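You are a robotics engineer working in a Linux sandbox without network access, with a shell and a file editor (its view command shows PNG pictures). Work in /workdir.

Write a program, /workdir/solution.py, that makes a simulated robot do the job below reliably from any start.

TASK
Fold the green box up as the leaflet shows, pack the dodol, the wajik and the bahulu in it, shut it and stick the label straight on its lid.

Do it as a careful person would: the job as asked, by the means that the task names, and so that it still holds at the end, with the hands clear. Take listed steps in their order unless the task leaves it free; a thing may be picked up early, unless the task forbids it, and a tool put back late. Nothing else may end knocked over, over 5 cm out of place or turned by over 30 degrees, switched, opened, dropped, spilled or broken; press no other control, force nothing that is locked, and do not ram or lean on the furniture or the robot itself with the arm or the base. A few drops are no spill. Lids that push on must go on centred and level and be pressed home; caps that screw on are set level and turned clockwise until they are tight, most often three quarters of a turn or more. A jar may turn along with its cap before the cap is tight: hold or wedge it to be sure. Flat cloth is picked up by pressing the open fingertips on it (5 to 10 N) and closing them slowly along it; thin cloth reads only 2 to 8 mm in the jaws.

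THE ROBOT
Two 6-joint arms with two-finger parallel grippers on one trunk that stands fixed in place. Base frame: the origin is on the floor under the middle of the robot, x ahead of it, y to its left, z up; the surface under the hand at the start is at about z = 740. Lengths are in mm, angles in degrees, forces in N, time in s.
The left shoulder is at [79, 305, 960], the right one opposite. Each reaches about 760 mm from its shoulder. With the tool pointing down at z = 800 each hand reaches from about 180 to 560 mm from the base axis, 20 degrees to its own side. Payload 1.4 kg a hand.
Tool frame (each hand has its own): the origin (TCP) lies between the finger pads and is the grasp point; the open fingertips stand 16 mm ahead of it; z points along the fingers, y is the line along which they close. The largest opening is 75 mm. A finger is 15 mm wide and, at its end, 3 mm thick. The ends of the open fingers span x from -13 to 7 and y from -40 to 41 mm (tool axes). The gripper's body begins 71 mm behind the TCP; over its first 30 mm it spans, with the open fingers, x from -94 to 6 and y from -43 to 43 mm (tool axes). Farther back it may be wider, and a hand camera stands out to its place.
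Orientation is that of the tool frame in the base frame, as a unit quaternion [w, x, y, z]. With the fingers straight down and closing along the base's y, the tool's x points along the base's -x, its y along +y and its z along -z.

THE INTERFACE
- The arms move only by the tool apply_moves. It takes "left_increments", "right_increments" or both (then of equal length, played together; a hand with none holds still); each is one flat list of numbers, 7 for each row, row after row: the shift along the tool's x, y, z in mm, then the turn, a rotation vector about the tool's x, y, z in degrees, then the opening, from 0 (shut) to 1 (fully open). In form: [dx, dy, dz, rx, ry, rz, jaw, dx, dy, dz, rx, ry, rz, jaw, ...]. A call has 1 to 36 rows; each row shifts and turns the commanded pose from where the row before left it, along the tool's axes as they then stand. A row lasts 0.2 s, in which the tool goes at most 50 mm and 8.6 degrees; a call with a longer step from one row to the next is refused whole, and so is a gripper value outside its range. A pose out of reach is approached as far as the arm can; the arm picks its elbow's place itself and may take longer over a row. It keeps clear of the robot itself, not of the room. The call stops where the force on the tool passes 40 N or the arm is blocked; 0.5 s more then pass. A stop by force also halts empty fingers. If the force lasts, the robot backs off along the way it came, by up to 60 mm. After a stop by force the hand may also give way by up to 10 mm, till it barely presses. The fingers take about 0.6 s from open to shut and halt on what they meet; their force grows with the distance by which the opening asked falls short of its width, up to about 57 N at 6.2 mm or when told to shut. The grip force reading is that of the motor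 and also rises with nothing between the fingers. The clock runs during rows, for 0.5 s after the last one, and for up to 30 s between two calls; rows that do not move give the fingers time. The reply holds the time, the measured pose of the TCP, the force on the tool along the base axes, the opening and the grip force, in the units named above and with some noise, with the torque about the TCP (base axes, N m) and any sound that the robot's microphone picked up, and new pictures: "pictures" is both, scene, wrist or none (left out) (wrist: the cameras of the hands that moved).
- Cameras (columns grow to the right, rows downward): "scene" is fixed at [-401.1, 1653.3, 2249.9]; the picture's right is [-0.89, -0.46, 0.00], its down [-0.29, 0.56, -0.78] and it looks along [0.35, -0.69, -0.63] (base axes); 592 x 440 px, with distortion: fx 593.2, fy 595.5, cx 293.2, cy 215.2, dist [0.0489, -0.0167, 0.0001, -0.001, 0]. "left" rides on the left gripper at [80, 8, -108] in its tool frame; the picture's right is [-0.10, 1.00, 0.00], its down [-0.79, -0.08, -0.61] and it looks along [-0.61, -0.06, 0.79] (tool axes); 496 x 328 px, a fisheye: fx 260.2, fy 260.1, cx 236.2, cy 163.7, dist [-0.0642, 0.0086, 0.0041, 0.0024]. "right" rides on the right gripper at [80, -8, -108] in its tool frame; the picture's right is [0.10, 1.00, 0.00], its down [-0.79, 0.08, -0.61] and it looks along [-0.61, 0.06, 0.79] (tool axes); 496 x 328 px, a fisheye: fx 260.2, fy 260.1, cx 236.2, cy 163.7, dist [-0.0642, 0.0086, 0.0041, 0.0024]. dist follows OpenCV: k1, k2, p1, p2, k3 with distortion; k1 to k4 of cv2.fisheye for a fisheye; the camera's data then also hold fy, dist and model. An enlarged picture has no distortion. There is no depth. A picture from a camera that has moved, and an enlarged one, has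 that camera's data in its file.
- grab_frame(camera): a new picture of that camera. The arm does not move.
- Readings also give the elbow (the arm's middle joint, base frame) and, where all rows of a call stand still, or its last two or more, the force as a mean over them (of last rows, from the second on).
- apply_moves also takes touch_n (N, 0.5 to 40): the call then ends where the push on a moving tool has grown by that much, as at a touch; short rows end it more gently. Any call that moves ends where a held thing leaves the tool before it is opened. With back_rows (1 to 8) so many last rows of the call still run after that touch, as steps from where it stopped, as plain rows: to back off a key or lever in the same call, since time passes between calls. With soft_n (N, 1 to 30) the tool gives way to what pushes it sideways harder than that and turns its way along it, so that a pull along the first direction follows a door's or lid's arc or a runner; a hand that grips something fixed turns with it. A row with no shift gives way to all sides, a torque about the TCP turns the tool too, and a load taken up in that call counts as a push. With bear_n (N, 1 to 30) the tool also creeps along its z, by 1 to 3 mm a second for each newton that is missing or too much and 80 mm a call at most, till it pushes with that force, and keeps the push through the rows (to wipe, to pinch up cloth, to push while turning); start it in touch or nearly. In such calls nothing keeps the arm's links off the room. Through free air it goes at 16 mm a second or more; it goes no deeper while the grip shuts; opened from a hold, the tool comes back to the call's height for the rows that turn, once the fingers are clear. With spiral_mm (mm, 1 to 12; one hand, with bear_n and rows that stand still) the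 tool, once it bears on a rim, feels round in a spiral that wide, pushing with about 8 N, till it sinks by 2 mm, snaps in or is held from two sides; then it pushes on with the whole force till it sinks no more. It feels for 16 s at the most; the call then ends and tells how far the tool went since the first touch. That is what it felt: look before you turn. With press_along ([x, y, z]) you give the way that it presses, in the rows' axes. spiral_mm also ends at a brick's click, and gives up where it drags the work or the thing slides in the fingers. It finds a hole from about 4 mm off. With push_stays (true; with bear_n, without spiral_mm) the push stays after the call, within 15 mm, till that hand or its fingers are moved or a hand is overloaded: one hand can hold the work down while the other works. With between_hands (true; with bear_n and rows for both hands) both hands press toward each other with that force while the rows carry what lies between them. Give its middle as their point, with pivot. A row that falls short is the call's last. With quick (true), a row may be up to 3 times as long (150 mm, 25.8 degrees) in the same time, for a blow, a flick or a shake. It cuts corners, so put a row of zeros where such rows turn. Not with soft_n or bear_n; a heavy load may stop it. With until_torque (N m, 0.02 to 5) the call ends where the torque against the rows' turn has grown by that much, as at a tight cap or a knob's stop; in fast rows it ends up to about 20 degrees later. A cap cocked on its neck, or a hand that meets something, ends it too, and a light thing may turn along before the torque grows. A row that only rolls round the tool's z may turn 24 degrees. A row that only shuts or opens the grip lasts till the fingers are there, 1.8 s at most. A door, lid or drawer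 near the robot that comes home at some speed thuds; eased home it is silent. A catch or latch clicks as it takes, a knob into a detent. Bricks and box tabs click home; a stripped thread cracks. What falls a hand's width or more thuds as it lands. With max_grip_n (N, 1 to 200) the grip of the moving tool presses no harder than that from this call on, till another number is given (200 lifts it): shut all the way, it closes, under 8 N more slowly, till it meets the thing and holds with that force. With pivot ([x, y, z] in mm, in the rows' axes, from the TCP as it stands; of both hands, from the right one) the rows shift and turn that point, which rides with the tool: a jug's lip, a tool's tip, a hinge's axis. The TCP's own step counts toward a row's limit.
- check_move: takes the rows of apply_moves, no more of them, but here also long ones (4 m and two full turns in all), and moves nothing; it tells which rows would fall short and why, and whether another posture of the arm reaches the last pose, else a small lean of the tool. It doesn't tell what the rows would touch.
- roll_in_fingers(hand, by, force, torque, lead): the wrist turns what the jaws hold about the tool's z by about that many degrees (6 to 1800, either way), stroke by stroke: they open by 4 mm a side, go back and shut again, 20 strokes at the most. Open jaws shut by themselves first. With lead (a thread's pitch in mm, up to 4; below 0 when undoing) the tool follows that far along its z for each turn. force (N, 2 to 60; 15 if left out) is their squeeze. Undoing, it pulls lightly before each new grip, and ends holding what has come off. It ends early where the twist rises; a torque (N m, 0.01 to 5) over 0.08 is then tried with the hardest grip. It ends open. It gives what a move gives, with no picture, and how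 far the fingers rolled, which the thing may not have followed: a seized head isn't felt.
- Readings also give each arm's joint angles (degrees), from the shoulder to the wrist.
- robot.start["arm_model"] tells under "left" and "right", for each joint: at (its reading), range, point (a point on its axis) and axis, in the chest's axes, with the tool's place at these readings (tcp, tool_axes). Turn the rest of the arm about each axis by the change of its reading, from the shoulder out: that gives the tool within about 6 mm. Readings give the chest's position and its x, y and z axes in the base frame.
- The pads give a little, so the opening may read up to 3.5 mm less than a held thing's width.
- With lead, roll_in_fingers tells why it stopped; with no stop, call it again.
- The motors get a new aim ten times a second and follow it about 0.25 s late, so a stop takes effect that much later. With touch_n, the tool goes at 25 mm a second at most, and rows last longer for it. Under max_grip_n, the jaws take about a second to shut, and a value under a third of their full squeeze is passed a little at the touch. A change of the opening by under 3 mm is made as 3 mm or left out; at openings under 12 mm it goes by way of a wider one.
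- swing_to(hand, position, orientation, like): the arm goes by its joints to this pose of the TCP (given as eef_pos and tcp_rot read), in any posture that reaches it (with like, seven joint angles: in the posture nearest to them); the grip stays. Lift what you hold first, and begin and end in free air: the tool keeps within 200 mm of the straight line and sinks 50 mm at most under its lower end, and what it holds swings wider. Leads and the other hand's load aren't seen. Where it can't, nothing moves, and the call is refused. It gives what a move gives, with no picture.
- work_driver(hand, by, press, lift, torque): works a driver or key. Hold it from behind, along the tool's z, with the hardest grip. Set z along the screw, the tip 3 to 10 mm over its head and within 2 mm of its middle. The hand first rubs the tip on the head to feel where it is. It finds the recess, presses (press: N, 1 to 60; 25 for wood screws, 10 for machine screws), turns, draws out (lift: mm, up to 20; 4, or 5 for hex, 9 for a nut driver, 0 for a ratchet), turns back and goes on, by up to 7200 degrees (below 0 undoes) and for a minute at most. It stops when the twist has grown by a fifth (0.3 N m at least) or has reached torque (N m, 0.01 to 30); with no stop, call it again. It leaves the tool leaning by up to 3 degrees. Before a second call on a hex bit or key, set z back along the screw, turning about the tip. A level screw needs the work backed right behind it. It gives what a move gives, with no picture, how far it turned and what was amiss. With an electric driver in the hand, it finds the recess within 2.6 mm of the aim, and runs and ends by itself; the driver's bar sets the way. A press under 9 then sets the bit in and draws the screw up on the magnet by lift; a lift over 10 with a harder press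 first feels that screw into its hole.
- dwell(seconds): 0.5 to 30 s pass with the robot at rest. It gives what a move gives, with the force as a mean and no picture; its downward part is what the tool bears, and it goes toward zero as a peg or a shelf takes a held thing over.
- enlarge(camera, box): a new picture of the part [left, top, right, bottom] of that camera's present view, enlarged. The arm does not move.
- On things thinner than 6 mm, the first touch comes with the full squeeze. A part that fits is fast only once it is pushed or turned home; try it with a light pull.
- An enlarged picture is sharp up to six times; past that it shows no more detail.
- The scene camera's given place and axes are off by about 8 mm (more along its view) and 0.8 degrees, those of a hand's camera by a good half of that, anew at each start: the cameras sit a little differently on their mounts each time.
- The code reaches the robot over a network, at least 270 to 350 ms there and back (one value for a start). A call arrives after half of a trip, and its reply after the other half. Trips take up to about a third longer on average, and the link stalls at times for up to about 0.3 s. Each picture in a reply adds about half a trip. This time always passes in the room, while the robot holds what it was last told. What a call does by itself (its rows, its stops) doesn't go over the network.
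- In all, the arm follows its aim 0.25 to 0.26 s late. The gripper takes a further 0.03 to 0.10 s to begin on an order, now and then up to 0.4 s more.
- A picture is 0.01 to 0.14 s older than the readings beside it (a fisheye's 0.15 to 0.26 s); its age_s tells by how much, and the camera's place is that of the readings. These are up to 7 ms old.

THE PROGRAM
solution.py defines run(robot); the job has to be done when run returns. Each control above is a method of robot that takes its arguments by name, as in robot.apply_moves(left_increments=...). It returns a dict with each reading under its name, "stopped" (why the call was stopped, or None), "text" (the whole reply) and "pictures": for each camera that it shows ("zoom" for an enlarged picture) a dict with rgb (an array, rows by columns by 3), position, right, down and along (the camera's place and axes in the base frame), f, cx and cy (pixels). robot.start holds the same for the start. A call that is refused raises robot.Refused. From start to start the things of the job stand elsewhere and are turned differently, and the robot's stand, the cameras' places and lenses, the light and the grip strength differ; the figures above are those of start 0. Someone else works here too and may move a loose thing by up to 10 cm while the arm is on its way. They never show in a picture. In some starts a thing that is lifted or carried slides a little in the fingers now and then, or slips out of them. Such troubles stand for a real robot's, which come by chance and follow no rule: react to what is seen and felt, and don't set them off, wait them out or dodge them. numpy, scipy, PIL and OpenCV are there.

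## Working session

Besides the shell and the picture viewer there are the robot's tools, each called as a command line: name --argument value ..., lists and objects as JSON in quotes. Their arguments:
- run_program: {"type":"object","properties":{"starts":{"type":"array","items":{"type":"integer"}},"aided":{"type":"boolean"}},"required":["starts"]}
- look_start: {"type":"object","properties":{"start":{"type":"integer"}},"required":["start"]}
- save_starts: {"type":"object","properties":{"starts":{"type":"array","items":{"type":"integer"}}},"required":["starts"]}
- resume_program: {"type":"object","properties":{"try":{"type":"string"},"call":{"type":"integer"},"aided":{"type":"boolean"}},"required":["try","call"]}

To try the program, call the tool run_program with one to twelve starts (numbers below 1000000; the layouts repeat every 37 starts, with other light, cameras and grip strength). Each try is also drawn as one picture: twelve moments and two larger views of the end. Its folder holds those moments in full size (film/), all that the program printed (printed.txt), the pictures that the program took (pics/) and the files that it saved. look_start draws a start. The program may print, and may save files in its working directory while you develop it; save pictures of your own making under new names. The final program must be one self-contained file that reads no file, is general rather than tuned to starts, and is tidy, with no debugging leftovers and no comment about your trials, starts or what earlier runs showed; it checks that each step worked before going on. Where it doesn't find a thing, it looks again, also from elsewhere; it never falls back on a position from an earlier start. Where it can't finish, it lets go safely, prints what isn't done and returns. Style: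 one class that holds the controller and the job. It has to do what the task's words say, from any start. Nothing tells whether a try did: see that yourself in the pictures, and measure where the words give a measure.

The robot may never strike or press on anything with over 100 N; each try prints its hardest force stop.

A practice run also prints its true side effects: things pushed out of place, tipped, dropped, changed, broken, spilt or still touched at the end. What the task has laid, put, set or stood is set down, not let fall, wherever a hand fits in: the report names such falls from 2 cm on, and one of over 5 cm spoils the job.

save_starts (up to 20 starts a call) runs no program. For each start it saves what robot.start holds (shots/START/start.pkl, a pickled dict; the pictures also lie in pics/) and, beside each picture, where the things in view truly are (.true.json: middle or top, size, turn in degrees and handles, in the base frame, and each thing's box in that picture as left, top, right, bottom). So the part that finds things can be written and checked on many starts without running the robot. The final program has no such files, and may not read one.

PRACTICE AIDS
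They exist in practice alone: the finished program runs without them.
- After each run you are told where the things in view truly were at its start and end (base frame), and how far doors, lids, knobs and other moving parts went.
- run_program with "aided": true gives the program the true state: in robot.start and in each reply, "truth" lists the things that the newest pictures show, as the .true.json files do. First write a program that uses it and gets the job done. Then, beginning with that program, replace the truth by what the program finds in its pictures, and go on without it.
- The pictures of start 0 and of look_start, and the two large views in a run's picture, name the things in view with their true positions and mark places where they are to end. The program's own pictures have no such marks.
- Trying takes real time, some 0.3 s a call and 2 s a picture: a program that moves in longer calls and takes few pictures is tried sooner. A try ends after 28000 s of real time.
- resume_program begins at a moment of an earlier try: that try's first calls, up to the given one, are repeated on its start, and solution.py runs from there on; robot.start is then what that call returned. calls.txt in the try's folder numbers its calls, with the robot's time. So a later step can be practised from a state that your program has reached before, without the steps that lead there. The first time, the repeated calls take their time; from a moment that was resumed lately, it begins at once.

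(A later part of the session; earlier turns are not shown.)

```bash
cd /workdir; cat src/10_arm.py src/15_room.py
```

```text
    def __init__(self, robot):
        self.robot = robot
        self.reply = robot.start
        self.arms = {h: self.read_arm(h) for h in HANDS}
        self.build_blank()
        self.build_gripper()
        self.angles = dict.fromkeys(self.panels, 0.0)
        self.unsure = dict.fromkeys(list(self.panels)[1:], 0.2)
        self.box_places = []
        self.touched = True
        self.looks = []
        self.obstacles = {}
        self.things = {}
        self.packed = {}
        self.failures = {}
        self.clicks = 0
        self.table_edge = 0.0
        self.random = np.random.default_rng(0)
        for h in HANDS:
            self.resync(h)

    # ---------------------------------------------------------------- kinematics

    def read_arm(self, h):
        model = self.robot.start["arm_model"][h]
        used = [0, 1, 3, 4, 5, 6]
        chest = np.array(self.robot.start["chest position"]).round(-1)
        a = SimpleNamespace(at=np.array(model["at"])[used], range=np.array(model["range"])[used],
                            points=np.array(model["point"])[used] + chest,
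                            axes=unit(np.array(model["axis"])[used]))
        a.tool = pose(Rotation.from_matrix(np.transpose(model["tool_axes"])).as_matrix(),
                      model["tcp"] + chest) @ shift(0, 0, TIP)
        a.cross = np.cross(np.eye(3), a.axes[:, None])
        a.wrist = a.points[5] + a.axes[5] * dot(a.points[4] - a.points[5], a.axes[5])
        a.ahead = np.cross(a.axes[1], Z) * np.sign(dot(np.cross(a.axes[1], Z), a.points[1] - a.points[0]))
        a.mount = inv(self.read_pose(h)) @ camera_pose(self.robot.start["pictures"][h])
        a.learnt, a.mean, a.weight = ARM_MEAN.copy(), ARM_MEAN.copy(), np.diag(ARM_SPREAD ** -2.0)
        a.jaw, a.load, a.white = self.reply[h + "_grip_width"], 0, None
        a.told, a.adrift = self.read_pose(h), False
        return a

    def read_pose(self, h):
        w, x, y, z = self.reply[h + "_tcp_rot"]
        return pose(Rotation.from_quat([x, y, z, w]).as_matrix(), self.reply[h + "_eef_pos"]) @ shift(0, 0, TIP)

    @staticmethod
    def chain(a, q):
        """Fingertip poses, joint points and joint axes for rows of joint angles."""
        turn, place = np.broadcast_to(np.eye(3), q.shape[:-1] + (3, 3)), np.zeros(3)
        s, c = sin(q - a.at)[..., None, None], cos(q - a.at)[..., None, None]
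        points, axes = [], []
        for i, k in enumerate(a.cross):
            axes.append(turn @ a.axes[i])
            points.append(turn @ a.points[i] + place)
            turn = turn @ (np.eye(3) + s[..., i, :, :] * k + (1 - c[..., i, :, :]) * (k @ k))
            place = points[-1] - turn @ a.points[i]
        return pose(turn, place) @ a.tool, np.stack(points, -2), np.stack(axes, -2)

    def solve(self, a, goal):
        """Joint angles for fingertip poses, and how many degrees they stay within the arm's reach."""
        def signed(u, v, axis):
            return np.degrees(np.arctan2(dot(np.cross(u, v), axis), dot(u, v) - dot(u, axis) * dot(v, axis)))

        def flat(v, ahead=a.ahead):
            return dot(v, ahead) + 1j * v[..., 2]

        wrist = goal[..., :3, :3] @ carry(inv(a.tool), a.wrist) + goal[..., :3, 3]
        ahead = unit((wrist - a.points[0]) * (1, 1, 0))
        roll = goal[..., :3, :3] @ (a.tool[:3, :3].T @ a.axes[5])
        pitch = np.angle(flat(roll, ahead) / flat(a.axes[5]))
        upper, fore = flat(a.points[2] - a.points[1]), flat(a.points[3] - a.points[2])
        reach = (flat(wrist - a.points[0], ahead) - flat(a.points[1] - a.points[0])
                 - flat(a.wrist - a.points[3]) * np.exp(1j * pitch))
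        inner = (abs(reach) ** 2 - abs(upper) ** 2 - abs(fore) ** 2) / (2 * abs(upper * fore))
        elbow = -np.arccos(np.clip(inner, -1, 1)) - np.angle(fore / upper)
        shoulder = np.angle(reach / (upper + fore * np.exp(1j * elbow)))
        sense = a.axes[1:4] @ np.cross(a.ahead, Z)
        q = np.zeros(goal.shape[:-2] + (6,)) + a.at
        q[..., 0] += signed(a.ahead, ahead, a.axes[0])
        q[..., 1:4] += np.degrees(np.stack([shoulder, elbow, pitch - shoulder - elbow], -1)) * np.sign(sense)
        q[..., 3] = wrap(q[..., 3])
        axes = self.chain(a, q)[2]
        q[..., 4] += signed(axes[..., 5, :], roll, axes[..., 4, :])
        tool, _, axes = self.chain(a, q)
        q[..., 5] = wrap(q[..., 5] + signed(tool[..., :3, 0], goal[..., :3, 0], axes[..., 5, :]))
        spare = np.minimum(q - a.range[:, 0], a.range[:, 1] - q).min(-1)
        return q, np.minimum(np.minimum(spare, 162 - q[..., 2]), (0.89 - inner) * 150)

    def torques(self, a, q, force=None, at=None):
        """Joint torques (N m): of the arm's own weight, or of a force at a point of the hand."""
        tool, points, axes = self.chain(a, q)
        if force is not None:
            point = (tool[..., :3, :3] @ at[..., None])[..., 0] + tool[..., :3, 3]
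            return dot(np.cross(point[..., None, :] - points, force[..., None, :]), axes) / 1000
        masses = ((1.2, points[..., 1:3, :].mean(-2), 1), (1.0, points[..., 2:4, :].mean(-2), 2),
                  (0.4, points[..., 4, :], 3), (1.0, carry(tool, (-40, 0, -126)), 5))
        return sum(dot(np.cross(centre[..., None, :] - points, -9.81 * mass * Z), axes) * (np.arange(6) <= link)
                   for mass, centre, link in masses) / 1000

    def lag(self, a, q, push):
        """How far beyond their place the fingertips have to be told for the soft joints to make these torques."""
        return norm((self.chain(a, q + push * (SOFTNESS + GIVE))[0] - self.chain(a, q)[0])[..., :3, 3])

    @staticmethod
    def base(a, learnt):
        return shift(a.points[0]) @ motion(learnt[6:12]) @ shift(-a.points[0])

    def true_pose(self, a, q, learnt):
        """Where the fingertips truly are when the motors of the unloaded arm read q."""
        return self.base(a, learnt) @ self.chain(a, q + learnt[:6] + learnt[18:] * self.torques(a, q))[0]

    def motor_angles(self, h, goal):
        """The readings at which the fingertips truly are at these poses, and the reach to spare."""
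        a = self.arms[h]
        true, spare = self.solve(a, inv(self.base(a, a.learnt)) @ goal)
        q = true - a.learnt[:6]
        q = q - a.learnt[18:] * self.torques(a, q)
        return q, np.minimum(spare, np.minimum(q - a.range[:, 0], a.range[:, 1] - q).min(-1))

    def joints(self, h):
        """The joint angles as read, less what the arm gives under the force that it exerts."""
        a = self.arms[h]
        return self.solve(a, self.read_pose(h))[0] - GIVE * a.push

    def where(self, h):
        """The true pose of the fingertips now."""
        return self.true_pose(self.arms[h], self.joints(h), self.arms[h].learnt)

    def width(self, h):
        return self.reply[h + "_grip_width"]

    # ---------------------------------------------------------------- moving

    def resync(self, h):
        """Takes the hand's present pose for its aim."""
        a = self.arms[h]
        a.effort, a.push, a.sense = np.zeros(7), np.zeros(6), np.zeros(6)
        a.q, a.goal = self.joints(h), self.where(h)

    def anchor(self, h):
        """Tells a free hand an absolute pose, since a call that fell short leaves its commanded pose in doubt."""
        a, (place, turn, joints) = self.arms[h], (self.reply[h + key] for key in ("_eef_pos", "_tcp_rot", "_joint angles"))
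        with suppress(self.robot.Refused):
            told = self.read_pose(h)
            self.reply = self.robot.swing_to(hand=h, position=list(place), orientation=list(turn), like=list(joints))
            a.told, a.adrift = told, False

    def expand(self, h, ways, step):
        """Rows (pose, effort, jaw, longest lag) that lead the hand through the waypoints. An effort is force, at and twist."""
        a = self.arms[h]
        goal, effort, jaw, rows = a.goal, a.effort, a.jaw, []
        for way in ways if isinstance(ways, list) else [ways]:
            way = way if isinstance(way, dict) else to(way)
            end = goal if way["goal"] is None else way["goal"]
            end_effort = np.r_[way.get("force", effort[:3]), way.get("at", effort[3:6]),
                               way.get("twist", 0 if "force" in way else effort[6])]
            turn, line = six(inv(goal) @ end)[:3], end[:3, 3] - goal[:3, 3]
            if abs(way.get("jaw", jaw) - jaw) >= 3 or way.get("jaw") in (0, OPEN):
                jaw = way["jaw"]
            landing = -line[2] / 6 * (end[2, 3] - abs(end[2, 1]) * jaw / 2 < TABLE + 12)
            n = max(way.get("rows", 1), int(np.ceil(max(norm(line) / way.get("step", step), norm(turn) / 7.5, landing) - 1e-6)))
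            for t in np.arange(1, n + 1) / n:
                rows.append((pose(goal[:3, :3] @ spin(turn, t), goal[:3, 3] + line * t), effort + (end_effort - effort) * t,
                             jaw, way.get("lag", LONGEST_LAG)))
            goal, effort = end, end_effort
        return rows

    def move(self, plans, step=30, **options):
        """Leads one hand or both through their waypoints, allowing for friction and for the soft joints."""
        plans = {h: self.expand(h, ways, step) for h, ways in plans.items()}
        solved = {}
        for h, rows in plans.items():
            a = self.arms[h]
            goals, efforts, _, longest = map(np.array, zip(*rows))
            q, spare = self.motor_angles(h, goals)
            if spare.min() < -1.5:
                raise Snag(f"the {h} hand can't reach there")
            pushes = self.torques(a, q, efforts[:, :3], efforts[:, 3:6]) + self.chain(a, q)[2][..., 2] * efforts[:, 6:] / 1000
            solved[h] = q, pushes * (longest / np.maximum(self.lag(a, q, pushes), longest))[:, None]
        orders = {}
        for h, (q, pushes) in solved.items():
            a, orders[h] = self.arms[h], []
            for angles, a.push, (a.goal, a.effort, a.jaw, _) in zip(q, pushes, plans[h]):
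                a.q, a.sense = angles, np.clip(a.sense + (angles - a.q) / 0.25, -1, 1)
                orders[h].append(self.order(a))
        self.send(orders, **options)

    @staticmethod
    def order(a):
        """The joint angles and the opening that an arm has to be told."""
        return a.q + DEAD_BAND * a.sense + a.push * (SOFTNESS + GIVE), 0 if a.load else a.jaw

    def settle(self, *hands, times=2, within=1.0):
        """Nudges the joints that friction has left off their aim."""
        for _ in range(times):
            orders = {}
            for h in hands:
                a = self.arms[h]
                if norm(a.goal[:3, 3] - self.where(h)[:3, 3]) < within:
                    continue
                off = a.q - self.joints(h)
                further = np.where(off * a.sense > 0, a.sense + off / DEAD_BAND, np.sign(off))
                a.sense = np.where(abs(off) > (0.08, 0.08, 0.08, 0.2, 0.2, 0.3), further, a.sense)
                orders[h] = [self.order(a)]
            if orders:
                self.send(orders)

    def send(self, orders, **options):
        """Plays rows of joint angles and openings. A flap that shifts in the fingers halts a call, which is then taken up again."""
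        orders = {**{h: [self.order(a)] for h, a in self.arms.items() if a.push.any()}, **orders}
        count, aims, done = max(map(len, orders.values())), {}, 0
        for h, order in orders.items():
            a, (q, jaws) = self.arms[h], zip(*order, *order[-1:] * (count - len(order)))
            aims[h] = self.chain(a, np.clip(q, a.range[:, 0] + 0.4, a.range[:, 1] - 0.4))[0], jaws
        while done < count:
            rows, reached = {h: [] for h in aims}, []
            while done < count:
                steps = {h: six(shift(0, 0, TIP) @ inv(self.arms[h].told) @ aims[h][0][done] @ shift(0, 0, -TIP)) for h in aims}
                n = 1 + int(max(max(norm(step[:3]) / 8.5, norm(step[3:]) / 49) for step in steps.values()))
                if len(reached) + n > 36:
                    break
                for h, (poses, jaws) in aims.items():
                    parts = motion(steps[h] * np.arange(n + 1)[:, None] / n)
                    rows[h] += [[*d[3:], *d[:3], min(jaws[done] / OPEN, 1)] for d in six(inv(parts[:-1]) @ parts[1:])]
                    self.arms[h].told = poses[done]
                reached, done = reached + [done] * n, done + 1
            self.reply = self.robot.apply_moves(**{h + "_increments": np.ravel(r).tolist() for h, r in rows.items()}, **options)
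            self.clicks += str(self.reply.get("heard")).count("click")
            fault = self.reply["stopped"] or next((k + str(v) for k, v in self.reply.items() if "out of reach" in k), "")
            row = re.search(r"row (\d+).*held thing left", fault)
            for h in aims if fault else ():
                a = self.arms[h]
                a.adrift = a.push.any() or not self.reply["stopped"]
                if self.reply["stopped"]:
                    a.told = self.chain(a, self.solve(a, self.read_pose(h))[0] + GIVE * a.push * 0.7)[0]
            if row and not any(self.arms[h].load for h in aims):
                done = min(reached[min(int(row[1]), len(reached) - 1)], count - 1)
            elif fault:
                for h in aims:
                    self.resync(h)
                raise Snag("the arm stopped: " + fault)

    def await_jaws(self, h):
        """Gives closing fingers the time to meet what is between them."""
        for _ in range(5):
            before = self.width(h)
            self.send({h: [self.order(self.arms[h])]})
            if before - self.width(h) < 0.5:
                return

    def wait(self, seconds):
        self.reply = self.robot.dwell(seconds=seconds)
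        self.clicks += str(self.reply.get("heard")).count("click")

    # ---------------------------------------------------------------- clearance

    def build_gripper(self):
        """Balls (x, y, z, radius) that fill the shut fingers and the rest of the left hand."""
        finger, rim = [], []
        for depth in (2, 7, 13, 20, 28, 37, 47, 58, 70):
            r = np.interp(depth, (0, 28, 66), (1.5, 3.6, 11.5))
            back = -6.5 - 0.85 * depth + r
            row = np.linspace(back, 6.5 - r, 2 + int((6 - back) / max(2 * r, 11)))
            finger += [(x, r, -depth, r) for x in row]
            rim += [depth in (2, 37, 70) and x in (row[0], row[-1]) for x in row]
        palm = [(x, y, -96, 14) for x in (-80, -56, -32, -8) for y in (-30, -10, 10, 30)]
        rest = [(-44, 0, z, 31) for z in (-136, -161, -186)] + [(x, 5, -142, 7) for x in (0, 20, 40, 60)] + [(86, 8, -135, 16)]
        self.fingers = np.vstack([finger, np.array(finger) * (1, -1, 1, 1)])
        self.hand = np.vstack([self.fingers, palm, rest])
        self.radii = np.r_[self.hand[:, 3], 31, 29, 35, 35, [32] * 6]
        self.rim = np.flatnonzero(rim * 2 + [abs(ball[1]) > 20 for ball in palm] + [True] * (len(rest) + 9) + [False])

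    def hand_balls(self, h, goal, jaw):
        """Centres of the balls that fill a hand."""
        opening = np.sign(self.hand[:, 1]) * (np.arange(len(self.hand)) < len(self.fingers))
        return carry(goal, self.hand[:, :3] * (1, SIDE[h], 1)
                     + Y * (opening * SIDE[h] * np.asarray(jaw)[..., None] / 2)[..., None])

    def balls(self, h, q, jaw):
        """Centres of the balls that fill an arm, in its own reckoning."""
        tool, points, axes = self.chain(self.arms[h], q)
        wrist = carry(tool, (-44, 0, -183))
        out = unit(points[..., 4, :] - wrist)
        more = [wrist + out * 45, wrist + out * 68] + [points[..., 3, :] + axes[..., 3, :] * d for d in (12, -12)]
        more += [points[..., 3, :] + (points[..., 2, :] - points[..., 3, :]) * t for t in np.linspace(0.2, 1, 5)]
        more.append(points[..., 1, :])
        return np.concatenate([self.hand_balls(h, tool, jaw), np.stack(more, -2)], -2)

    def true_balls(self, h, q, jaw):
        a = self.arms[h]
        return carry(self.base(a, a.learnt), self.balls(h, q + a.learnt[:6] + a.learnt[18:] * self.torques(a, q), jaw))

    def body(self, h, q, jaw, push=0):
        """An arm's balls as the robot reckons them from its orders, and as they truly are."""
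        return np.stack([self.balls(h, q + push * (SOFTNESS + GIVE), jaw), self.true_balls(h, q, jaw)], -3)

    def stance(self, h):
        a = self.arms[h]
        return self.body(h, a.q, a.jaw, a.push)

    def slabs(self, angles=None, place=np.eye(4)):
        """The panels that stand off the table and the sweets in the box, as slabs (pose, low corner, high corner)."""
        return {**{name: (place @ fold, np.r_[panel.outline.min(0), 0] + 18 * Y * ("wing" in name),
                           np.r_[panel.outline.max(0), 2 * HALF_CARD])
                   for (name, panel), fold in zip(self.panels.items(), self.folded(angles).values())
                   if (panel.outline @ fold[2, :2]).max() + fold[2, 3] > 8},
                **{name: block(place @ spot, SWEET) for name, spot in self.packed.items()}}

    def box_slabs(self):
        return self.slabs(place=self.box) if self.box_places else {}

    def gap(self, centres, slabs, touch=()):
        """What balls have to spare from slabs. The fingers may come nearer, and may touch some."""
        is_finger = np.arange(centres.shape[-2]) < len(self.fingers)
        spare, gaps = self.radii[:len(is_finger)] + np.where(is_finger, 2, 7), np.full(centres.shape[:-2], 99.0)
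        for name, (place, low, high) in slabs.items():
            first = len(self.fingers) if name in touch else 0
            distance = box_distance(carry(inv(place), centres[..., first:, :]), low, high)
            gaps = np.minimum(gaps, (distance - spare[first:]).min(-1))
        return gaps

    def room(self, body, touch=()):
        """What an arm has to spare from the robot's trunk and mast, its own shoulder, the table and the things that stand about."""
        true, count = body[..., 1, :, :], len(self.fingers)
        trunk = (box_distance(body[..., self.rim, :], *PLATE) - self.radii[self.rim]).min(-1) - (25, 8)
        above = true[..., 2] - self.radii - TABLE
        table = np.minimum(above[..., count:].min(-1) - 7, np.where(above[..., :count].min(-1) < -4, -9, 99))
        hand, (elbow, shoulder) = self.rim[:-9], np.moveaxis(body[..., 0, -2:, None, :], -3, 0)
        offs, along = body[..., 0, hand, :] - shoulder, unit(elbow - shoulder)
        own = norm(offs - along * np.maximum(dot(offs, along), 0)[..., None]) - self.radii[hand] - 62
        return np.min([trunk.min(-1), table, own.min(-1), true[..., 0].min(-1, where=abs(true[..., 1]) < 90, initial=200) - 95,
                       self.gap(true, self.obstacles, touch)], 0)

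    def apart(self, one, other):
        """What two arms have to spare from each other."""
        p, q, radii = one[..., self.rim, :], other[..., self.rim, :], self.radii[self.rim]
        square = dot(p, p)[..., None] + dot(q, q)[..., None, :] - 2 * p @ np.swapaxes(q, -1, -2)
        return ((np.sqrt(np.maximum(square, 0)) - radii - radii[:, None]).min((-1, -2)) - (29, 12)).min(-1)

    def between(self, a, start, end, step=38):
        """Rows of joint angles that lead evenly from one posture to another."""
        poses = self.chain(a, np.linspace(start, end, 9))[0]
        steps = six(inv(poses[:-1]) @ poses[1:])
        count = int(8 * max(norm(steps[:, 3:]).max() / step, norm(steps[:, :3]).max() / 8)) + 1
        return np.linspace(start, end, count + 1)[1:]

    def route(self, h, goal, jaw):
        """Rows of joint angles that take a hand to a pose through free air, or None."""
        a, other = self.arms[h], self.stance(OTHER[h])
        slabs = self.box_slabs()
        end = self.motor_angles(h, goal)[0]

        def room(q):
            body = self.body(h, np.stack([q, q], 1), np.array([jaw, a.jaw]))
            true = body[..., 1, :, :]
            return np.min([self.room(body), self.apart(body, other), self.gap(true, slabs) - a.load,
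                           true[..., 2].min(-1) - TABLE - 12 - a.load], (0, 2))

        def tries():
            for ups in (0, 0), (0, 50), (50, 0), (50, 50), (50, 120), (120, 50), (120, 120), (200, 200):
                yield [shift(0, 0, up) @ p for p, up in zip((a.goal, goal), ups) if up]
            for height in 170, 220, 255, 290:
                yield [shift(0, 0, max(TABLE + height - p[2, 3], 10)) @ p for p in (a.goal, goal)]
            for back in 40, 90:
                yield [a.goal @ shift(0, 0, -back), goal @ shift(0, 0, -back)]
            for _ in range(150):
                ends = [[p @ shift(0, 0, -self.random.uniform(20, 110)), shift(0, 0, self.random.uniform(20, 70)) @ p][self.random.integers(2)]
                        for p in (a.goal, goal)]
                vias = shift(self.random.normal(0, 55, 3) + self.random.normal(0, 45, (2, 3)) + (0, 40 * SIDE[h], 70)) @ ends
                yield [p for p in (ends[0], *vias, ends[1]) if self.random.random() < 0.7]

        first, last = room(np.array([a.q, end]))
        best, best_spare = None, -99
        for k, vias in enumerate(tries()):
            stops, spare = self.motor_angles(h, np.array([*vias, goal]))
            if spare[:-1].min(initial=9) < 0:
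                continue
            path = np.vstack([self.between(a, p, q, 19) for p, q in zip([a.q, *stops], stops)])
            count = np.arange(len(path))
            spare = (room(path) - np.min([first + count * 1.5, last + count[::-1] * 1.5, 13.5 + 0 * count], 0)).min()
            if spare > best_spare:
                best, best_spare = stops, spare
            if best_spare > -1.5 - k / 13:
                return np.vstack([self.between(a, p, q) for p, q in zip([a.q, *best], best)])
        return None

    def travel(self, h, goal, jaw=None):
        a = self.arms[h]
        jaw = a.jaw if jaw is None else jaw
        path = self.route(h, goal, jaw)
        if path is None and self.park(h):
            path = self.route(h, goal, jaw)
        if path is None:
            raise Snag(f"the {h} hand has no free way")
        self.follow(h, path, goal, jaw)

    def follow(self, h, path, goal, jaw):
        a = self.arms[h]
        if a.adrift:
            self.anchor(h)
        a.goal, a.jaw, a.effort, a.push, orders = goal, jaw, np.zeros(7), np.zeros(6), []
        for q in path:
            a.q, a.sense = q, np.clip(a.sense + (q - a.q) / 0.25, -1, 1)
            orders.append(self.order(a))
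        self.send({h: orders})

    def park(self, h):
        """Takes a hand to its own side of the table, if there is a way. Tells whether it went."""
        a, goal = self.arms[h], pose(aimed(-Z, (-1, -0.3 * SIDE[h], 0)), (260, 420 * SIDE[h], 930))
        path = self.route(h, goal, a.jaw) if norm(a.goal[:3, 3] - goal[:3, 3]) > 40 else None
        if path is not None:
            self.follow(h, path, goal, a.jaw)
        return path is not None

    def reach(self, h, goal, jaw=None, body=None):
        """Brings a hand to a pose, with the other one out of the way of it and of its work."""
        jaw = self.arms[h].jaw if jaw is None else jaw
        body = self.body(h, self.motor_angles(h, goal)[0], jaw) if body is None else body
        if self.apart(body, self.stance(OTHER[h])).min() < 25 or self.route(h, goal, jaw) is None:
            self.park(OTHER[h])
        self.travel(h, goal, jaw)
```

```bash
cd /workdir; cat src/20_vision.py
```

```text
    # ---------------------------------------------------------------- the box's shape

    def build_blank(self):
        """The panels, and points along their cut edges and creases."""
        table = dict(MIDDLE_PANELS)
        for h in HANDS:
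            for name, (parent, crease, outline) in SIDE_PANELS.items():
                table[f"{h} {name}"] = (f"{h} {parent}" if parent in SIDE_PANELS else parent, -SIDE[h] * X, crease,
                                        (np.array(outline) * (-SIDE[h], 1))[::-SIDE[h]])
        floor = np.array([(-1, -1), (1, -1), (1, 1), (-1, 1)]) * (FLOOR_X, FLOOR_Y)
        self.panels = {"floor": SimpleNamespace(parent=None, outline=floor, line=["floor"])}
        for name, (parent, way, crease, outline) in table.items():
            self.panels[name] = SimpleNamespace(
                parent=parent, way=way, hinge=way * crease + Z * HALF_CARD, axis=np.cross(way, Z),
                outline=np.array(outline, float), line=self.panels[parent].line + [name])
        names = list(self.panels)
        lines = [("floor", "floor", (np.array(SLOT) * (sx, sy))[::sx * sy]) for sx in (1, -1) for sy in (1, -1)]
        for name, panel in self.panels.items():
            hull = cv2.convexHull(panel.outline.astype(np.float32))[:, 0]
            panel.normals = unit(np.roll(hull, -1, 0) - hull) @ [[0, -1], [1, 0]]
            panel.limits = dot(panel.normals, hull)
            panel.length = norm(panel.outline[0] - panel.outline[-1])
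            if panel.parent:
                lines += [(name, name, panel.outline[[-1, 0]]), (panel.parent, name, panel.outline[[0, -1]])]
            if panel.parent and name not in ("back", "lid"):
                lines.append((name, "floor", panel.outline))
        rows = []
        for name, crease, line in lines:
            points, ways = dotted(line, 5.0)
            for point, way in zip(points, ways):
                inside = [p for p in self.panels.values() if p.parent == name and crease == "floor"
                          and abs(point @ p.way[:2] - p.hinge @ p.way) < 2.5]
                if not inside or name == "floor":
                    rows.append((*point, way[1], -way[0], names.index(name), names.index(crease)))
        rows = np.array(rows)
        self.edges = SimpleNamespace(points=np.c_[rows[:, :2], np.full(len(rows), HALF_CARD)],
                                     normals=np.c_[rows[:, 2:4], np.zeros(len(rows))],
                                     panel=rows[:, 4].astype(int), crease=rows[:, 5].astype(int))
        self.moved_by = np.array([[other in panel.line[1:] for other in names] for panel in self.panels.values()])

    def folded(self, angles=None):
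        """Each panel's motion from the flat blank to its place at these crease angles."""
        angles = {**self.angles, **(angles or {})}
        poses = {"floor": np.eye(4)}
        for name, panel in list(self.panels.items())[1:]:
            poses[name] = poses[panel.parent] @ swing(panel.hinge, panel.axis, angles[name])
        return poses

    @property
    def box(self):
        return planar(*self.box_places[-1])

    def hidden(self, eye, points, poses, balls=(np.zeros((0, 3)), 0)):
        """Which points (box frame) the box itself or an arm hides from the eye."""
        sights = points - eye
        length = norm(sights)
        out = np.zeros(len(points), bool)
        for panel, place in zip(self.panels.values(), poses):
            place = shift(SWEET * Z) if self.packed and not panel.parent else place
            start, ways = carry(inv(place), eye), sights @ place[:3, :3]
            t = (HALF_CARD - start[2]) / np.where(abs(ways[:, 2]) < 1e-6, 1e-6, ways[:, 2])
            hits = start[:2] + ways[:, :2] * t[:, None]
            out |= (t > 0) & ((1 - t) * length > 1.5) & (hits @ panel.normals.T < panel.limits + 0.5).all(1)
        centres, radii = balls[0] - eye, balls[1]
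        far = norm(centres)
        along = (sights / length[:, None]) @ centres.T
        near = far ** 2 - along ** 2 < (radii + 1.5 + 0.02 * far) ** 2
        return out | (near & (along > 0) & (along < length[:, None] + radii) & (far > 40)).any(1)

    def edge_points(self, eye, angles):
        """The edges of the faces that are turned toward the eye, in the box frame."""
        poses = np.array(list(self.folded(angles).values()))
        e, own = self.edges, poses[self.edges.panel]
        middle = (own[:, :3, :3] @ e.points[..., None])[..., 0] + own[:, :3, 3]
        outward, up = (own[:, :3, :3] @ e.normals[..., None])[..., 0], own[:, :3, 2]
        facing = dot(unit(eye - middle), up)
        fold = np.array([{**self.angles, **angles}[name] for name in self.panels])[e.crease]
        side = np.sign(facing)
        mitre = np.clip(-side * np.tan(np.radians(fold) / 2), -2, 0.6)
        points = middle + HALF_CARD * (up * side[:, None] + outward * mitre[:, None])
        usable = (abs(facing) > 0.15) & ((e.crease == 0) | (fold > 25))
        return points, outward, up, usable, poses

    # ---------------------------------------------------------------- seeing the box

    def shoot(self, h):
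        """A new view of a hand's camera. The things that it shows are noted."""
        self.reply = {**self.reply, **self.robot.grab_frame(camera=h)}
        view = self.prepare(h, self.reply["pictures"][h])
        view.found = {} if self.arms[h].white is None else self.notice(view)
        return view

    def prepare(self, h, camera):
        """A picture with what the fitting needs: where the arms are in it, and the part that they leave free."""
        rgb = cv2.GaussianBlur(camera["rgb"].astype(np.float32), (0, 0), 0.6)
        view = SimpleNamespace(hand=h, camera=camera, rgb=rgb, green=rgb[..., 1] - rgb[..., 0], light=rgb.mean(2),
                               q=self.joints(h), free=np.ones(rgb.shape[:2], np.uint8))
        view.balls = carry(inv(self.eye(view)), np.vstack([self.true_balls(k, self.joints(k), self.width(k)) for k in HANDS]))
        for centre, radius, pixel in zip(view.balls, np.tile(self.radii, 2), project(camera, view.balls)):
            if norm(centre) > 40 and centre[2] > 0:
                size = camera["f"] * np.arcsin(min(0.99, (radius + 3) / norm(centre))) + 3
                cv2.circle(view.free, tuple(pixel.astype(int)), int(size), 0, -1)
        (red, green, blue), free = np.moveaxis(rgb, -1, 0), view.free > 0
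        view.card = (green > 1.25 * red + 4) & (green > 1.08 * blue + 3) & free
        view.bare = (rgb.min(2) > 0.8 * rgb.max(2)) & (view.light > 0.5 * np.percentile(view.light, 90)) & free
        view.rays = rays(camera, np.stack(choices(range(2, rgb.shape[0], 5), range(2, rgb.shape[1], 5))[::-1], -1))
        return view

    def eye(self, view, learnt=None):
        """The true pose of the camera that took a view."""
        a = self.arms[view.hand]
        learnt = a.learnt if learnt is None else learnt
        return self.true_pose(a, view.q, learnt) @ a.mount @ motion(learnt[12:18])

    def find_edges(self, view, eye, angles, reach):
        """Looks across each visible edge of the model for the edge in the picture."""
        points, outward, up, usable, poses = self.edge_points(eye[:3, 3], angles)
        local = inv(eye)
        pixels = project(view.camera, carry(local, points))
        height, width = view.light.shape
        usable &= (abs(pixels - (width / 2, height / 2)) < (width / 2 - 4, height / 2 - 4)).all(1)
        usable &= unit(carry(local, points))[:, 2] > 0.55
        index = np.flatnonzero(usable)
        index = index[~self.hidden(eye[:3, 3], points[index], poses, (carry(eye, view.balls), np.tile(self.radii, 2)))]
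        points, outward, pixels = points[index], outward[index], pixels[index]
        across = unit(project(view.camera, carry(local, points + np.cross(up[index], outward))) - pixels)[:, ::-1] * (1, -1)
        across *= np.sign(dot(project(view.camera, carry(local, points + outward)) - pixels, across))[:, None]
        offsets = np.arange(-reach - 3.5, reach + 3.6, 0.5)
        line = pixels[:, None] + across[:, None] * offsets[:, None]
        green, light = sample(view.green, line), sample(view.light, line)
        inside, beyond = green[:, :-10], green[:, 10:]
        is_green = inside > 0.17 * light[:, :-10] + 3
        colour = (green[:, 3:-7] - green[:, 7:-3]) / np.maximum(inside, 8)
        shade = abs(light[:, 3:-7] - light[:, 7:-3]) / (light[:, :-10] + light[:, 10:] + 10) * 2
        on_green = (beyond > 0.17 * light[:, 10:] + 3) & (np.minimum(green[:, 7:-3], green[:, 8:-2]) > 0.15 * light[:, 7:-3])
        found, strength = peak(is_green * np.where(on_green, np.minimum(shade * 1.5, shade * 0.3 + 0.2), colour),
                               offsets[5:-5], reach)
        return SimpleNamespace(index=index, points=points, across=across, target=pixels + across * found[:, None],
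                               off=found, strength=strength, poses=poses)

    def stray(self, view, eye, angles):
        """How much card a view shows outside the model's silhouette, and how much bare table inside it."""
        card, bare = view.card[2::5, 2::5], view.bare[2::5, 2::5]
        points = eye[:3, 3] + 900 * view.rays @ eye[:3, :3].T
        covered, floor = (np.uint8(self.hidden(eye[:3, 3], points, poses)).reshape(card.shape)
                          for poses in (self.folded(angles).values(), [np.eye(4)]))
        near, inside = (cv2.morphologyEx(covered, way, np.ones((3, 3), np.uint8)) > 0 for way in (cv2.MORPH_DILATE, cv2.MORPH_ERODE))
        blobs = cv2.connectedComponents(np.uint8(card))[1]
        return (card & ~near & np.isin(blobs, blobs[inside])).sum() + (bare & inside & (floor == 0)).sum()

    def fit_box(self, view, eye, guess, spread, reaches):
        """Fits the camera's pose (box frame) and the creases to a view.

        spread: how far the box (shift, yaw) and the camera (turn, shift) may be off.
        """
        names, free = list(self.panels), self.unsure
        columns = [names.index(name) for name in free]
        prior = np.r_[spread[0], spread[0], spread[1], [spread[2]] * 3, [spread[3]] * 3, list(free.values())] ** -2.0
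        x, start = np.zeros(len(prior)), eye

        def state():
            return (inv(planar(*x[:3], 0)) @ start @ motion(x[3:9]),
                    {name: guess.get(name, self.angles[name]) + d for name, d in zip(free, x[9:])})

        for reach in reaches:
            eye, angles = state()
            e = self.find_edges(view, eye, angles, reach)
            good = e.strength > 0.14
            index, points, across, off = e.index[good], e.points[good], e.across[good], e.off[good]
            local = carry(inv(eye), points)
            slope = np.stack([dot(project(view.camera, local + d * 0.1) - project(view.camera, local), across) * 10
                              for d in np.eye(3)], -1)
            in_box = slope @ eye[:3, :3].T
            parts = [in_box[:, :2], np.radians(np.cross(points, in_box)[:, 2:]),
                     -np.radians(np.cross(local, slope)), -slope]
            for name, column in zip(free, columns):
                panel, place = self.panels[name], e.poses[column]
                parts.append((np.radians(np.cross(points - carry(place, panel.hinge), in_box) @ (place[:3, :3] @ panel.axis))
                              * self.moved_by[self.edges.panel[index], column])[:, None])
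            jacobian, change = np.hstack(parts), np.zeros(len(x))
            trust = np.clip(e.strength[good] / 0.5, 0.25, 1) ** 2 * np.where(self.edges.crease[index] > 0, 0.3, 1)
            for scale in (reach, reach / 2, reach / 3, reach / 4, reach / 4):
                weight = trust / (1 + ((off - jacobian @ change) / scale) ** 2) ** 2 / max(1, reach / 2) ** 2
                normal, pull = jacobian.T @ (jacobian * weight[:, None]), jacobian.T @ (weight * off)
                change = np.linalg.solve(normal + np.diag(prior), pull - prior * x)
            x = x + change
        eye, angles = state()
        normal, pull = normal[3:, 3:], pull[3:] - normal[3:] @ change
        creases = np.linalg.inv(normal[6:, 6:] + np.diag(prior[9:]))
        hit = np.zeros(len(e.index), bool)
        hit[good] = abs(off - jacobian @ change) < 1.3
        doubt = np.diag(np.linalg.inv(jacobian.T @ (jacobian * weight[:, None]) + np.diag(prior))) ** 0.5
        stray = self.stray(view, eye, angles)
        return SimpleNamespace(
            eye=eye, angles=angles, stray=stray, doubt=dict(zip(free, doubt[9:])),
            carried={name: hit[self.moved_by[self.edges.panel[e.index], k]] for k, name in enumerate(names)},
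            hits=hit.sum(), share=hit.mean() if len(hit) else 0.0, score=hit.sum() - 0.7 * ((~hit).sum() + stray),
            seen={name: hit[(self.edges.panel[e.index] == k) & (self.edges.crease[e.index] == 0)] for k, name in enumerate(names)},
            normal=normal[:6, :6] - normal[:6, 6:] @ creases @ normal[6:, :6],
            pull=pull[:6] - normal[:6, 6:] @ creases @ (pull[6:] - prior[9:] * x[9:]))

    def scan(self, view, fit, name):
        """Tries a crease at all its angles, and fits the box anew with the best one."""
        def score(angle):
            e = self.find_edges(view, fit.eye, {**fit.angles, name: angle}, 3)
            return (1.7 * (e.strength > 0.14) * np.exp(-(e.off / 2.2) ** 2) - 0.7).sum() - 0.7 * self.stray(view, fit.eye, {**fit.angles, name: angle})

        best = max(range(-3 if name == "lid" else -45, 115, 3), key=score)
        new = self.fit_box(view, fit.eye, {**fit.angles, name: best}, (3, 1, 0.5, 2), (4, 3, 2, 2))
        plain = new.seen[name].sum() > max(9, 0.6 * len(new.seen[name])) or new.stray < fit.stray * 0.7 - 8
        return new if plain and new.score > fit.score + 8 else fit

    # ---------------------------------------------------------------- learning the arms

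    def fit_mount(self, view):
        """Finds how the camera sits on the open hand, from the fingers' outline."""
        h = view.hand
        a = self.arms[h]
        points, ways = (np.vstack(v) * (1, SIDE[h], 1) for v in zip(*(dotted(np.array(line, float), 2.5)
                                                                     for line in GRIPPER_OUTLINE)))
        image = view.rgb[..., 1]
        dark = np.median(image[-38:-13, 170:330])
        x, prior = np.zeros(6), ARM_SPREAD[12:18] ** -2.0

        def pixels(x, ahead=0.0):
            return project(view.camera, carry(inv(a.mount @ motion(x)), points + ways * ahead))

        for reach in (24, 18, 12, 8, 4, 2, 2):
            here = pixels(x)
            across = unit(pixels(x, 0.2) - here)[:, ::-1] * (SIDE[h], -SIDE[h])
            offsets = np.arange(-reach - 4, reach + 4.1, 0.5)
            line = sample(image, here[:, None] + across[:, None] * offsets[:, None])
            off, strength = peak((line[:, 8:-4] - line[:, 4:-8]) * (line[:, :-12] < dark * 1.6)
                                 * (line[:, 12:] > 1.35 * line[:, :-12]), offsets[6:-6], reach)
            jacobian = np.stack([dot(pixels(x + d * 0.01) - here, across) * 100 for d in np.eye(6)], -1)
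            change = np.zeros(6)
            for scale in (reach, reach / 2, reach / 4, reach / 4):
                weight = (strength > 12) / (1 + ((off - jacobian @ change) / scale) ** 2) ** 2 / max(1, reach / 2) ** 2
                normal = jacobian.T @ (jacobian * weight[:, None]) + np.diag(prior)
                change = np.linalg.solve(normal, jacobian.T @ (weight * off) - prior * x)
            x = x + change
        if (weight > 0.5).mean() < 0.55:
            return False
        a.mean[12:18] = a.learnt[12:18] = x
        a.weight[12:18, 12:18] = np.linalg.inv(np.linalg.inv(normal) + np.diag([0.05] * 3 + [0.3] * 3) ** 2)
        return True

    def look_errors(self, looks):
        """How far the model is off at some looks of one hand, its slopes, and the unknowns that these belong to."""
        h, size = looks[0].hand, len(ARM_MEAN)
        many = SimpleNamespace(hand=h, **{k: np.array([getattr(look, k) for look in looks])
                                          for k in ("q", "eye", "place")})
        places = np.array(self.box_places)[many.place]

        def error(d):
            return six(inv(planar(*(places + d[size:]).T) @ many.eye) @ self.eye(many, self.arms[h].learnt + d[:size]))

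        off = error(np.zeros(size + 3))
        slopes = np.stack([(error(d * 0.01) - off) * 100 for d in np.eye(size + 3)], -1)
        return off, slopes, [np.r_[np.arange(size) + HANDS.index(h) * size, 2 * size + 3 * k + np.arange(3)]
                             for k in many.place]

    def remember(self, view, fit):
        """Keeps what a fit tells about the camera's pose over the box, and learns from it."""
        soften = np.linalg.inv(np.eye(6) + fit.normal * LOOK_NOISE ** 2)
        look = SimpleNamespace(hand=view.hand, q=view.q, eye=fit.eye, place=len(self.box_places) - 1,
                               normal=soften @ fit.normal, pull=soften @ fit.pull)
        if self.looks and not self.touched:
            off, slope, index = (v[0] for v in self.look_errors([look]))
            noise = np.linalg.inv(look.normal + 1e-4 * np.eye(6))
            off = off - noise @ look.pull
            self.touched = off @ np.linalg.solve(slope @ self.doubt[np.ix_(index, index)] @ slope.T + noise, off) > 60
        if self.touched:
            place = self.eye(view) @ inv(fit.eye)
            self.box_places.append(np.r_[place[:2, 3], heading(place)])
            look.place, self.touched = look.place + 1, False
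        self.looks.append(look)
        self.adjust()

    def adjust(self, rounds=2):
        """Finds the arms' errors and the box's places that agree best with all the looks."""
        size = len(ARM_MEAN)
        for _ in range(rounds):
            normal = np.diag(np.r_[np.zeros(2 * size), np.full(3 * len(self.box_places), 1e-3)])
            pull = np.zeros(len(normal))
            for i, (h, a) in enumerate(self.arms.items()):
                own = np.arange(size) + i * size
                normal[np.ix_(own, own)] += a.weight
                pull[own] -= a.weight @ (a.learnt - a.mean)
                looks = [look for look in self.looks if look.hand == h]
                for look, off, slope, index in zip(looks, *self.look_errors(looks)) if looks else ():
                    force = look.pull - look.normal @ off
                    look.misfit = force @ np.linalg.solve(look.normal + 1e-3 * np.eye(6), force)
                    trust = 1 / (1 + look.misfit / 40) if len(looks) > 4 else 1
                    normal[np.ix_(index, index)] += trust * slope.T @ look.normal @ slope
                    pull[index] += trust * slope.T @ force
            change = np.linalg.solve(normal, pull)
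            for i, a in enumerate(self.arms.values()):
                a.learnt = a.learnt + change[i * size:(i + 1) * size]
            self.box_places = list(self.box_places + change[2 * size:].reshape(-1, 3))
        self.doubt = np.linalg.inv(normal)
        for a in self.arms.values():
            a.goal = self.true_pose(a, a.q, a.learnt)

    def look(self, h, view=None, guesses=({},)):
        """Looks at the box and updates its place and its creases. Returns the fit if the box was seen."""
        view, fits = view or self.shoot(h), []
        known = sum(look.hand == h for look in self.looks) > 4
        fine, wide = (6, 4, 3, 2, 2), (20, 16, 12, 8, 5, 3, 2, 2)

        def starts():
            if known:
                yield self.box, guesses, (3, 1, 0.5, 2), fine if len(guesses) == 1 else wide[2:]
            if self.box_places:
                yield self.box, guesses, (15, 4, 0.7, 3) if known else (20, 5, 4, 20), wide
            for guess in guesses[:2]:
                for place in [] if any(fit.share > 0.6 for fit in fits) else self.spot_box(view, guess):
                    yield place, [guess], (20, 6, 0.7, 3) if known else (25, 6, 4, 20), wide

        for place, shapes, spread, reaches in starts():
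            fits += [self.fit_box(view, inv(place) @ self.eye(view), guess, spread, reaches) for guess in shapes]
            if self.box_places and any(fit.share > 0.7 and fit.stray < 25 for fit in fits):
                break
        fit = max(fits, key=lambda fit: fit.score, default=None)
        for name, doubt in self.unsure.items() if fit and known else ():
            hits, share = (fit.carried[name], 0.7) if fit.stray > 20 else (fit.seen[name], 0.5 * (doubt > 2))
            if "top" not in name and hits.sum() < share * len(hits) - 2:
                fit = self.scan(view, fit, name)
        if fit is None or fit.hits < 50 or fit.share < 0.45:
            return None
        for name, doubt in fit.doubt.items():
            self.angles[name], self.unsure[name] = fit.angles[name], min(self.unsure[name], max(1.5 * doubt, 1.0))
        self.remember(view, fit)
        return fit

    def vantages(self, h, target, far=(190, 290), count=500, tilt=32, high=0.27):
        """Free poses in which a hand's camera looks down on a point, and how far the arm has to go for each."""
        a = self.arms[h]
        turns = (spin(self.random.uniform(-tilt, tilt, (count, 3)) * (1, 1, 0), 1.0)
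                 @ spin(Z, self.random.uniform(-180, 180, count)) @ spin(Y, 180))
        goals = placed(turns, target, carry(a.mount, unit((0, -high, 1)) * self.random.uniform(*far, (count, 1))))
        q, spare = self.motor_angles(h, goals)
        goals, q = goals[spare > 5], q[spare > 5]
        body = self.body(h, q, OPEN)
        good = np.minimum(self.room(body), self.gap(body[:, 1], self.box_slabs())) > 14
        good &= goals[:, 2, 3] > TABLE + 45
        return goals[good], norm((q[good] - a.q) * (2, 2, 1.5, 1, 1, 0.7))

    def in_sight(self, h, goal, points, poses):
        """Which points (box frame) the camera of an open hand would see from a pose."""
        eye = inv(self.box) @ goal @ self.arms[h].mount
        local = carry(inv(eye), points)
        seen = (abs(project(self.robot.start["pictures"][h], local) - (248, 150)) < (230, 140)).all(1) & (local[:, 2] > 0)
        hand = self.hand_balls(h, inv(self.box) @ goal, OPEN), self.radii[:len(self.hand)]
        seen[seen] = ~self.hidden(eye[:3, 3], points[seen], poses, hand)
        return seen

    def insight(self, h, goal, names):
        """How well a hand's camera would see, from a pose, the worst of some creases and the box as a whole."""
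        eye = inv(self.box) @ goal @ self.arms[h].mount
        points, outward, up, usable, poses = self.edge_points(eye[:3, 3], {})
        usable[usable] = self.in_sight(h, goal, points[usable], poses)
        ways = points - eye[:3, 3]
        across = unit(np.cross(np.cross(up, outward), ways)) / norm(ways)[:, None]
        seen = [usable.sum() / 130]
        for name in names:
            k, panel = list(self.panels).index(name), self.panels[name]
            moves = np.cross(poses[k, :3, :3] @ panel.axis, points - carry(poses[k], panel.hinge))
            seen.append(norm(dot(moves, across) * usable * self.moved_by[self.edges.panel, k]) / 0.6)
        return min(*seen, 1.2)

    def inspect(self, h, after, disturbed=(), mishaps=()):
        """Finds out how the creases stand that a step should have brought to these angles."""
        after = {name: angle for name, angle in after.items() if name in self.panels}
        before = {name: self.angles[name] for name in after}
        guesses = [{name: before[name] + (after[name] - before[name]) * t for name in after} for t in (1, 0, 0.55, 1.25)]
        guesses[2:] = mishaps or guesses[2:]
        self.angles.update(after)
        self.unsure.update({name: max(self.unsure[name], 2.5) for name in self.unsure if abs(self.angles[name]) > 8})
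        names = [name for name in after if "top" not in name]
        self.unsure.update({**dict.fromkeys(disturbed, 7.0), **dict.fromkeys(after, 3.0), **dict.fromkeys(names, 12.0)})
        middle = np.mean([carry(self.folded()[name], [*self.panels[name].outline.mean(0), 0]) for name in ["floor", *names]], 0)
        for attempt in range(9):
            hand = h if attempt % 3 < 2 else OTHER[h]
            if attempt or self.insight(hand, self.arms[hand].goal, names) < 0.7:
                goals, far = self.vantages(hand, carry(self.box, middle), (190, 290) if attempt < 2 else (250, 380))
                near = np.argsort(far + (far < 35 * bool(attempt)) * 500)[:30]
                if not len(near):
                    continue
                best = max(near, key=lambda k: self.insight(hand, goals[k], names) - far[k] / 400 + self.random.uniform(0, 0.1))
                with suppress(Snag):
                    self.reach(hand, goals[best], OPEN)
            fit = self.look(hand, guesses=guesses if after else ({},))
            if fit and fit.stray < 25 + 10 * attempt and all(
                    fit.doubt[name] < 4 + 5 * ("inner" in name) and fit.seen[name].sum() >= 0.4 * len(fit.seen[name]) for name in names):
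                return True
            self.unsure.update(dict.fromkeys(names, 12.0))
        return False

    def calibrate(self, h, count):
        """Looks at the flat blank from postures that differ widely. Returns the views."""
        a, n, views = self.arms[h], 3000, []
        tips = np.c_[self.random.uniform(220, 470, n), self.box[1, 3] + self.random.uniform(-240, 240, n),
                     TABLE + self.random.uniform(95, 190, n)]
        goals = pose(spin(np.c_[self.random.uniform(-42, 42, (n, 2)), np.zeros(n)], 1.0)
                     @ spin(Z, self.random.uniform(-180, 180, n)) @ spin(Y, 180.0), tips)
        q, spare = self.motor_angles(h, goals)
        goals, q = goals[spare > 8], q[spare > 8]
        local = carry(inv(goals @ a.mount) @ self.box, self.edges.points[::6])
        pixels = project(self.robot.start["pictures"][h], local)
        good = (((pixels > 10) & (pixels < (485, 230))).all(-1) & (local[..., 2] > 0)).mean(-1) > 0.55
        body = self.body(h, q[good], OPEN)
        good[good] = np.minimum(self.room(body), self.apart(body, self.stance(OTHER[h]))) > 25
        goals, q = goals[good], q[good] * (2, 2, 1.5, 1, 1, 0.5)
        chosen = [norm(q - q.mean(0)).argmax()]
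        while len(chosen) < min(count, len(q)):
            chosen.append(norm(q[:, None] - q[chosen]).min(1).argmax())
        while chosen:
            nearest = min(chosen, key=lambda k: norm(q[k] - a.q * (2, 2, 1.5, 1, 1, 0.5)))
            chosen.remove(nearest)
            with suppress(Snag):
                self.travel(h, goals[nearest], OPEN)
                views.append(self.shoot(h))
                self.look(h, views[-1])
        return views

    def spot_box(self, view, angles):
        """Poses at which the box, as it is folded, covers the green of a view."""
        evidence = np.where(view.card, 1.0, -1.0) * view.free
        grid = np.stack(choices(np.arange(-225, 230, 25.0), np.arange(-105, 280, 25.0), [HALF_CARD]), -1)
        points = np.vstack([carry(fold, grid[(grid[:, :2] @ panel.normals.T < panel.limits).all(1)])
                            for panel, fold in zip(self.panels.values(), self.folded(angles).values())])
        known = len(self.looks) > 8
        middle, spread = (self.box_places[-1], np.array([130, 130, 35])) if known else ((380, 0, 0), np.array([250, 330, 180]))
        places = middle + spread * self.random.uniform(-1, 1, (3000 if known else 9000, 3))
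        for size in (24, 16, 10, 6, 4):
            local = carry(inv(self.eye(view)) @ planar(*places.T), points)
            pixels = project(view.camera, local).astype(np.float32)
            scores = (cv2.remap(evidence, pixels[..., 0], pixels[..., 1], cv2.INTER_NEAREST) * (local[..., 2] > 0)).sum(1)
            best = []
            while len(best) < 4 and scores.max() > 15:
                best.append(places[scores.argmax()])
                scores[norm(wrap((places - best[-1]) * (0.25, 0.25, 1))) < 18] = 0
            if not best:
                return []
            places = np.vstack([best, np.repeat(best, 250, 0) + self.random.normal(0, size, (250 * len(best), 3)) * (1, 1, 0.4)])
        return [planar(*place) for place in best]
```

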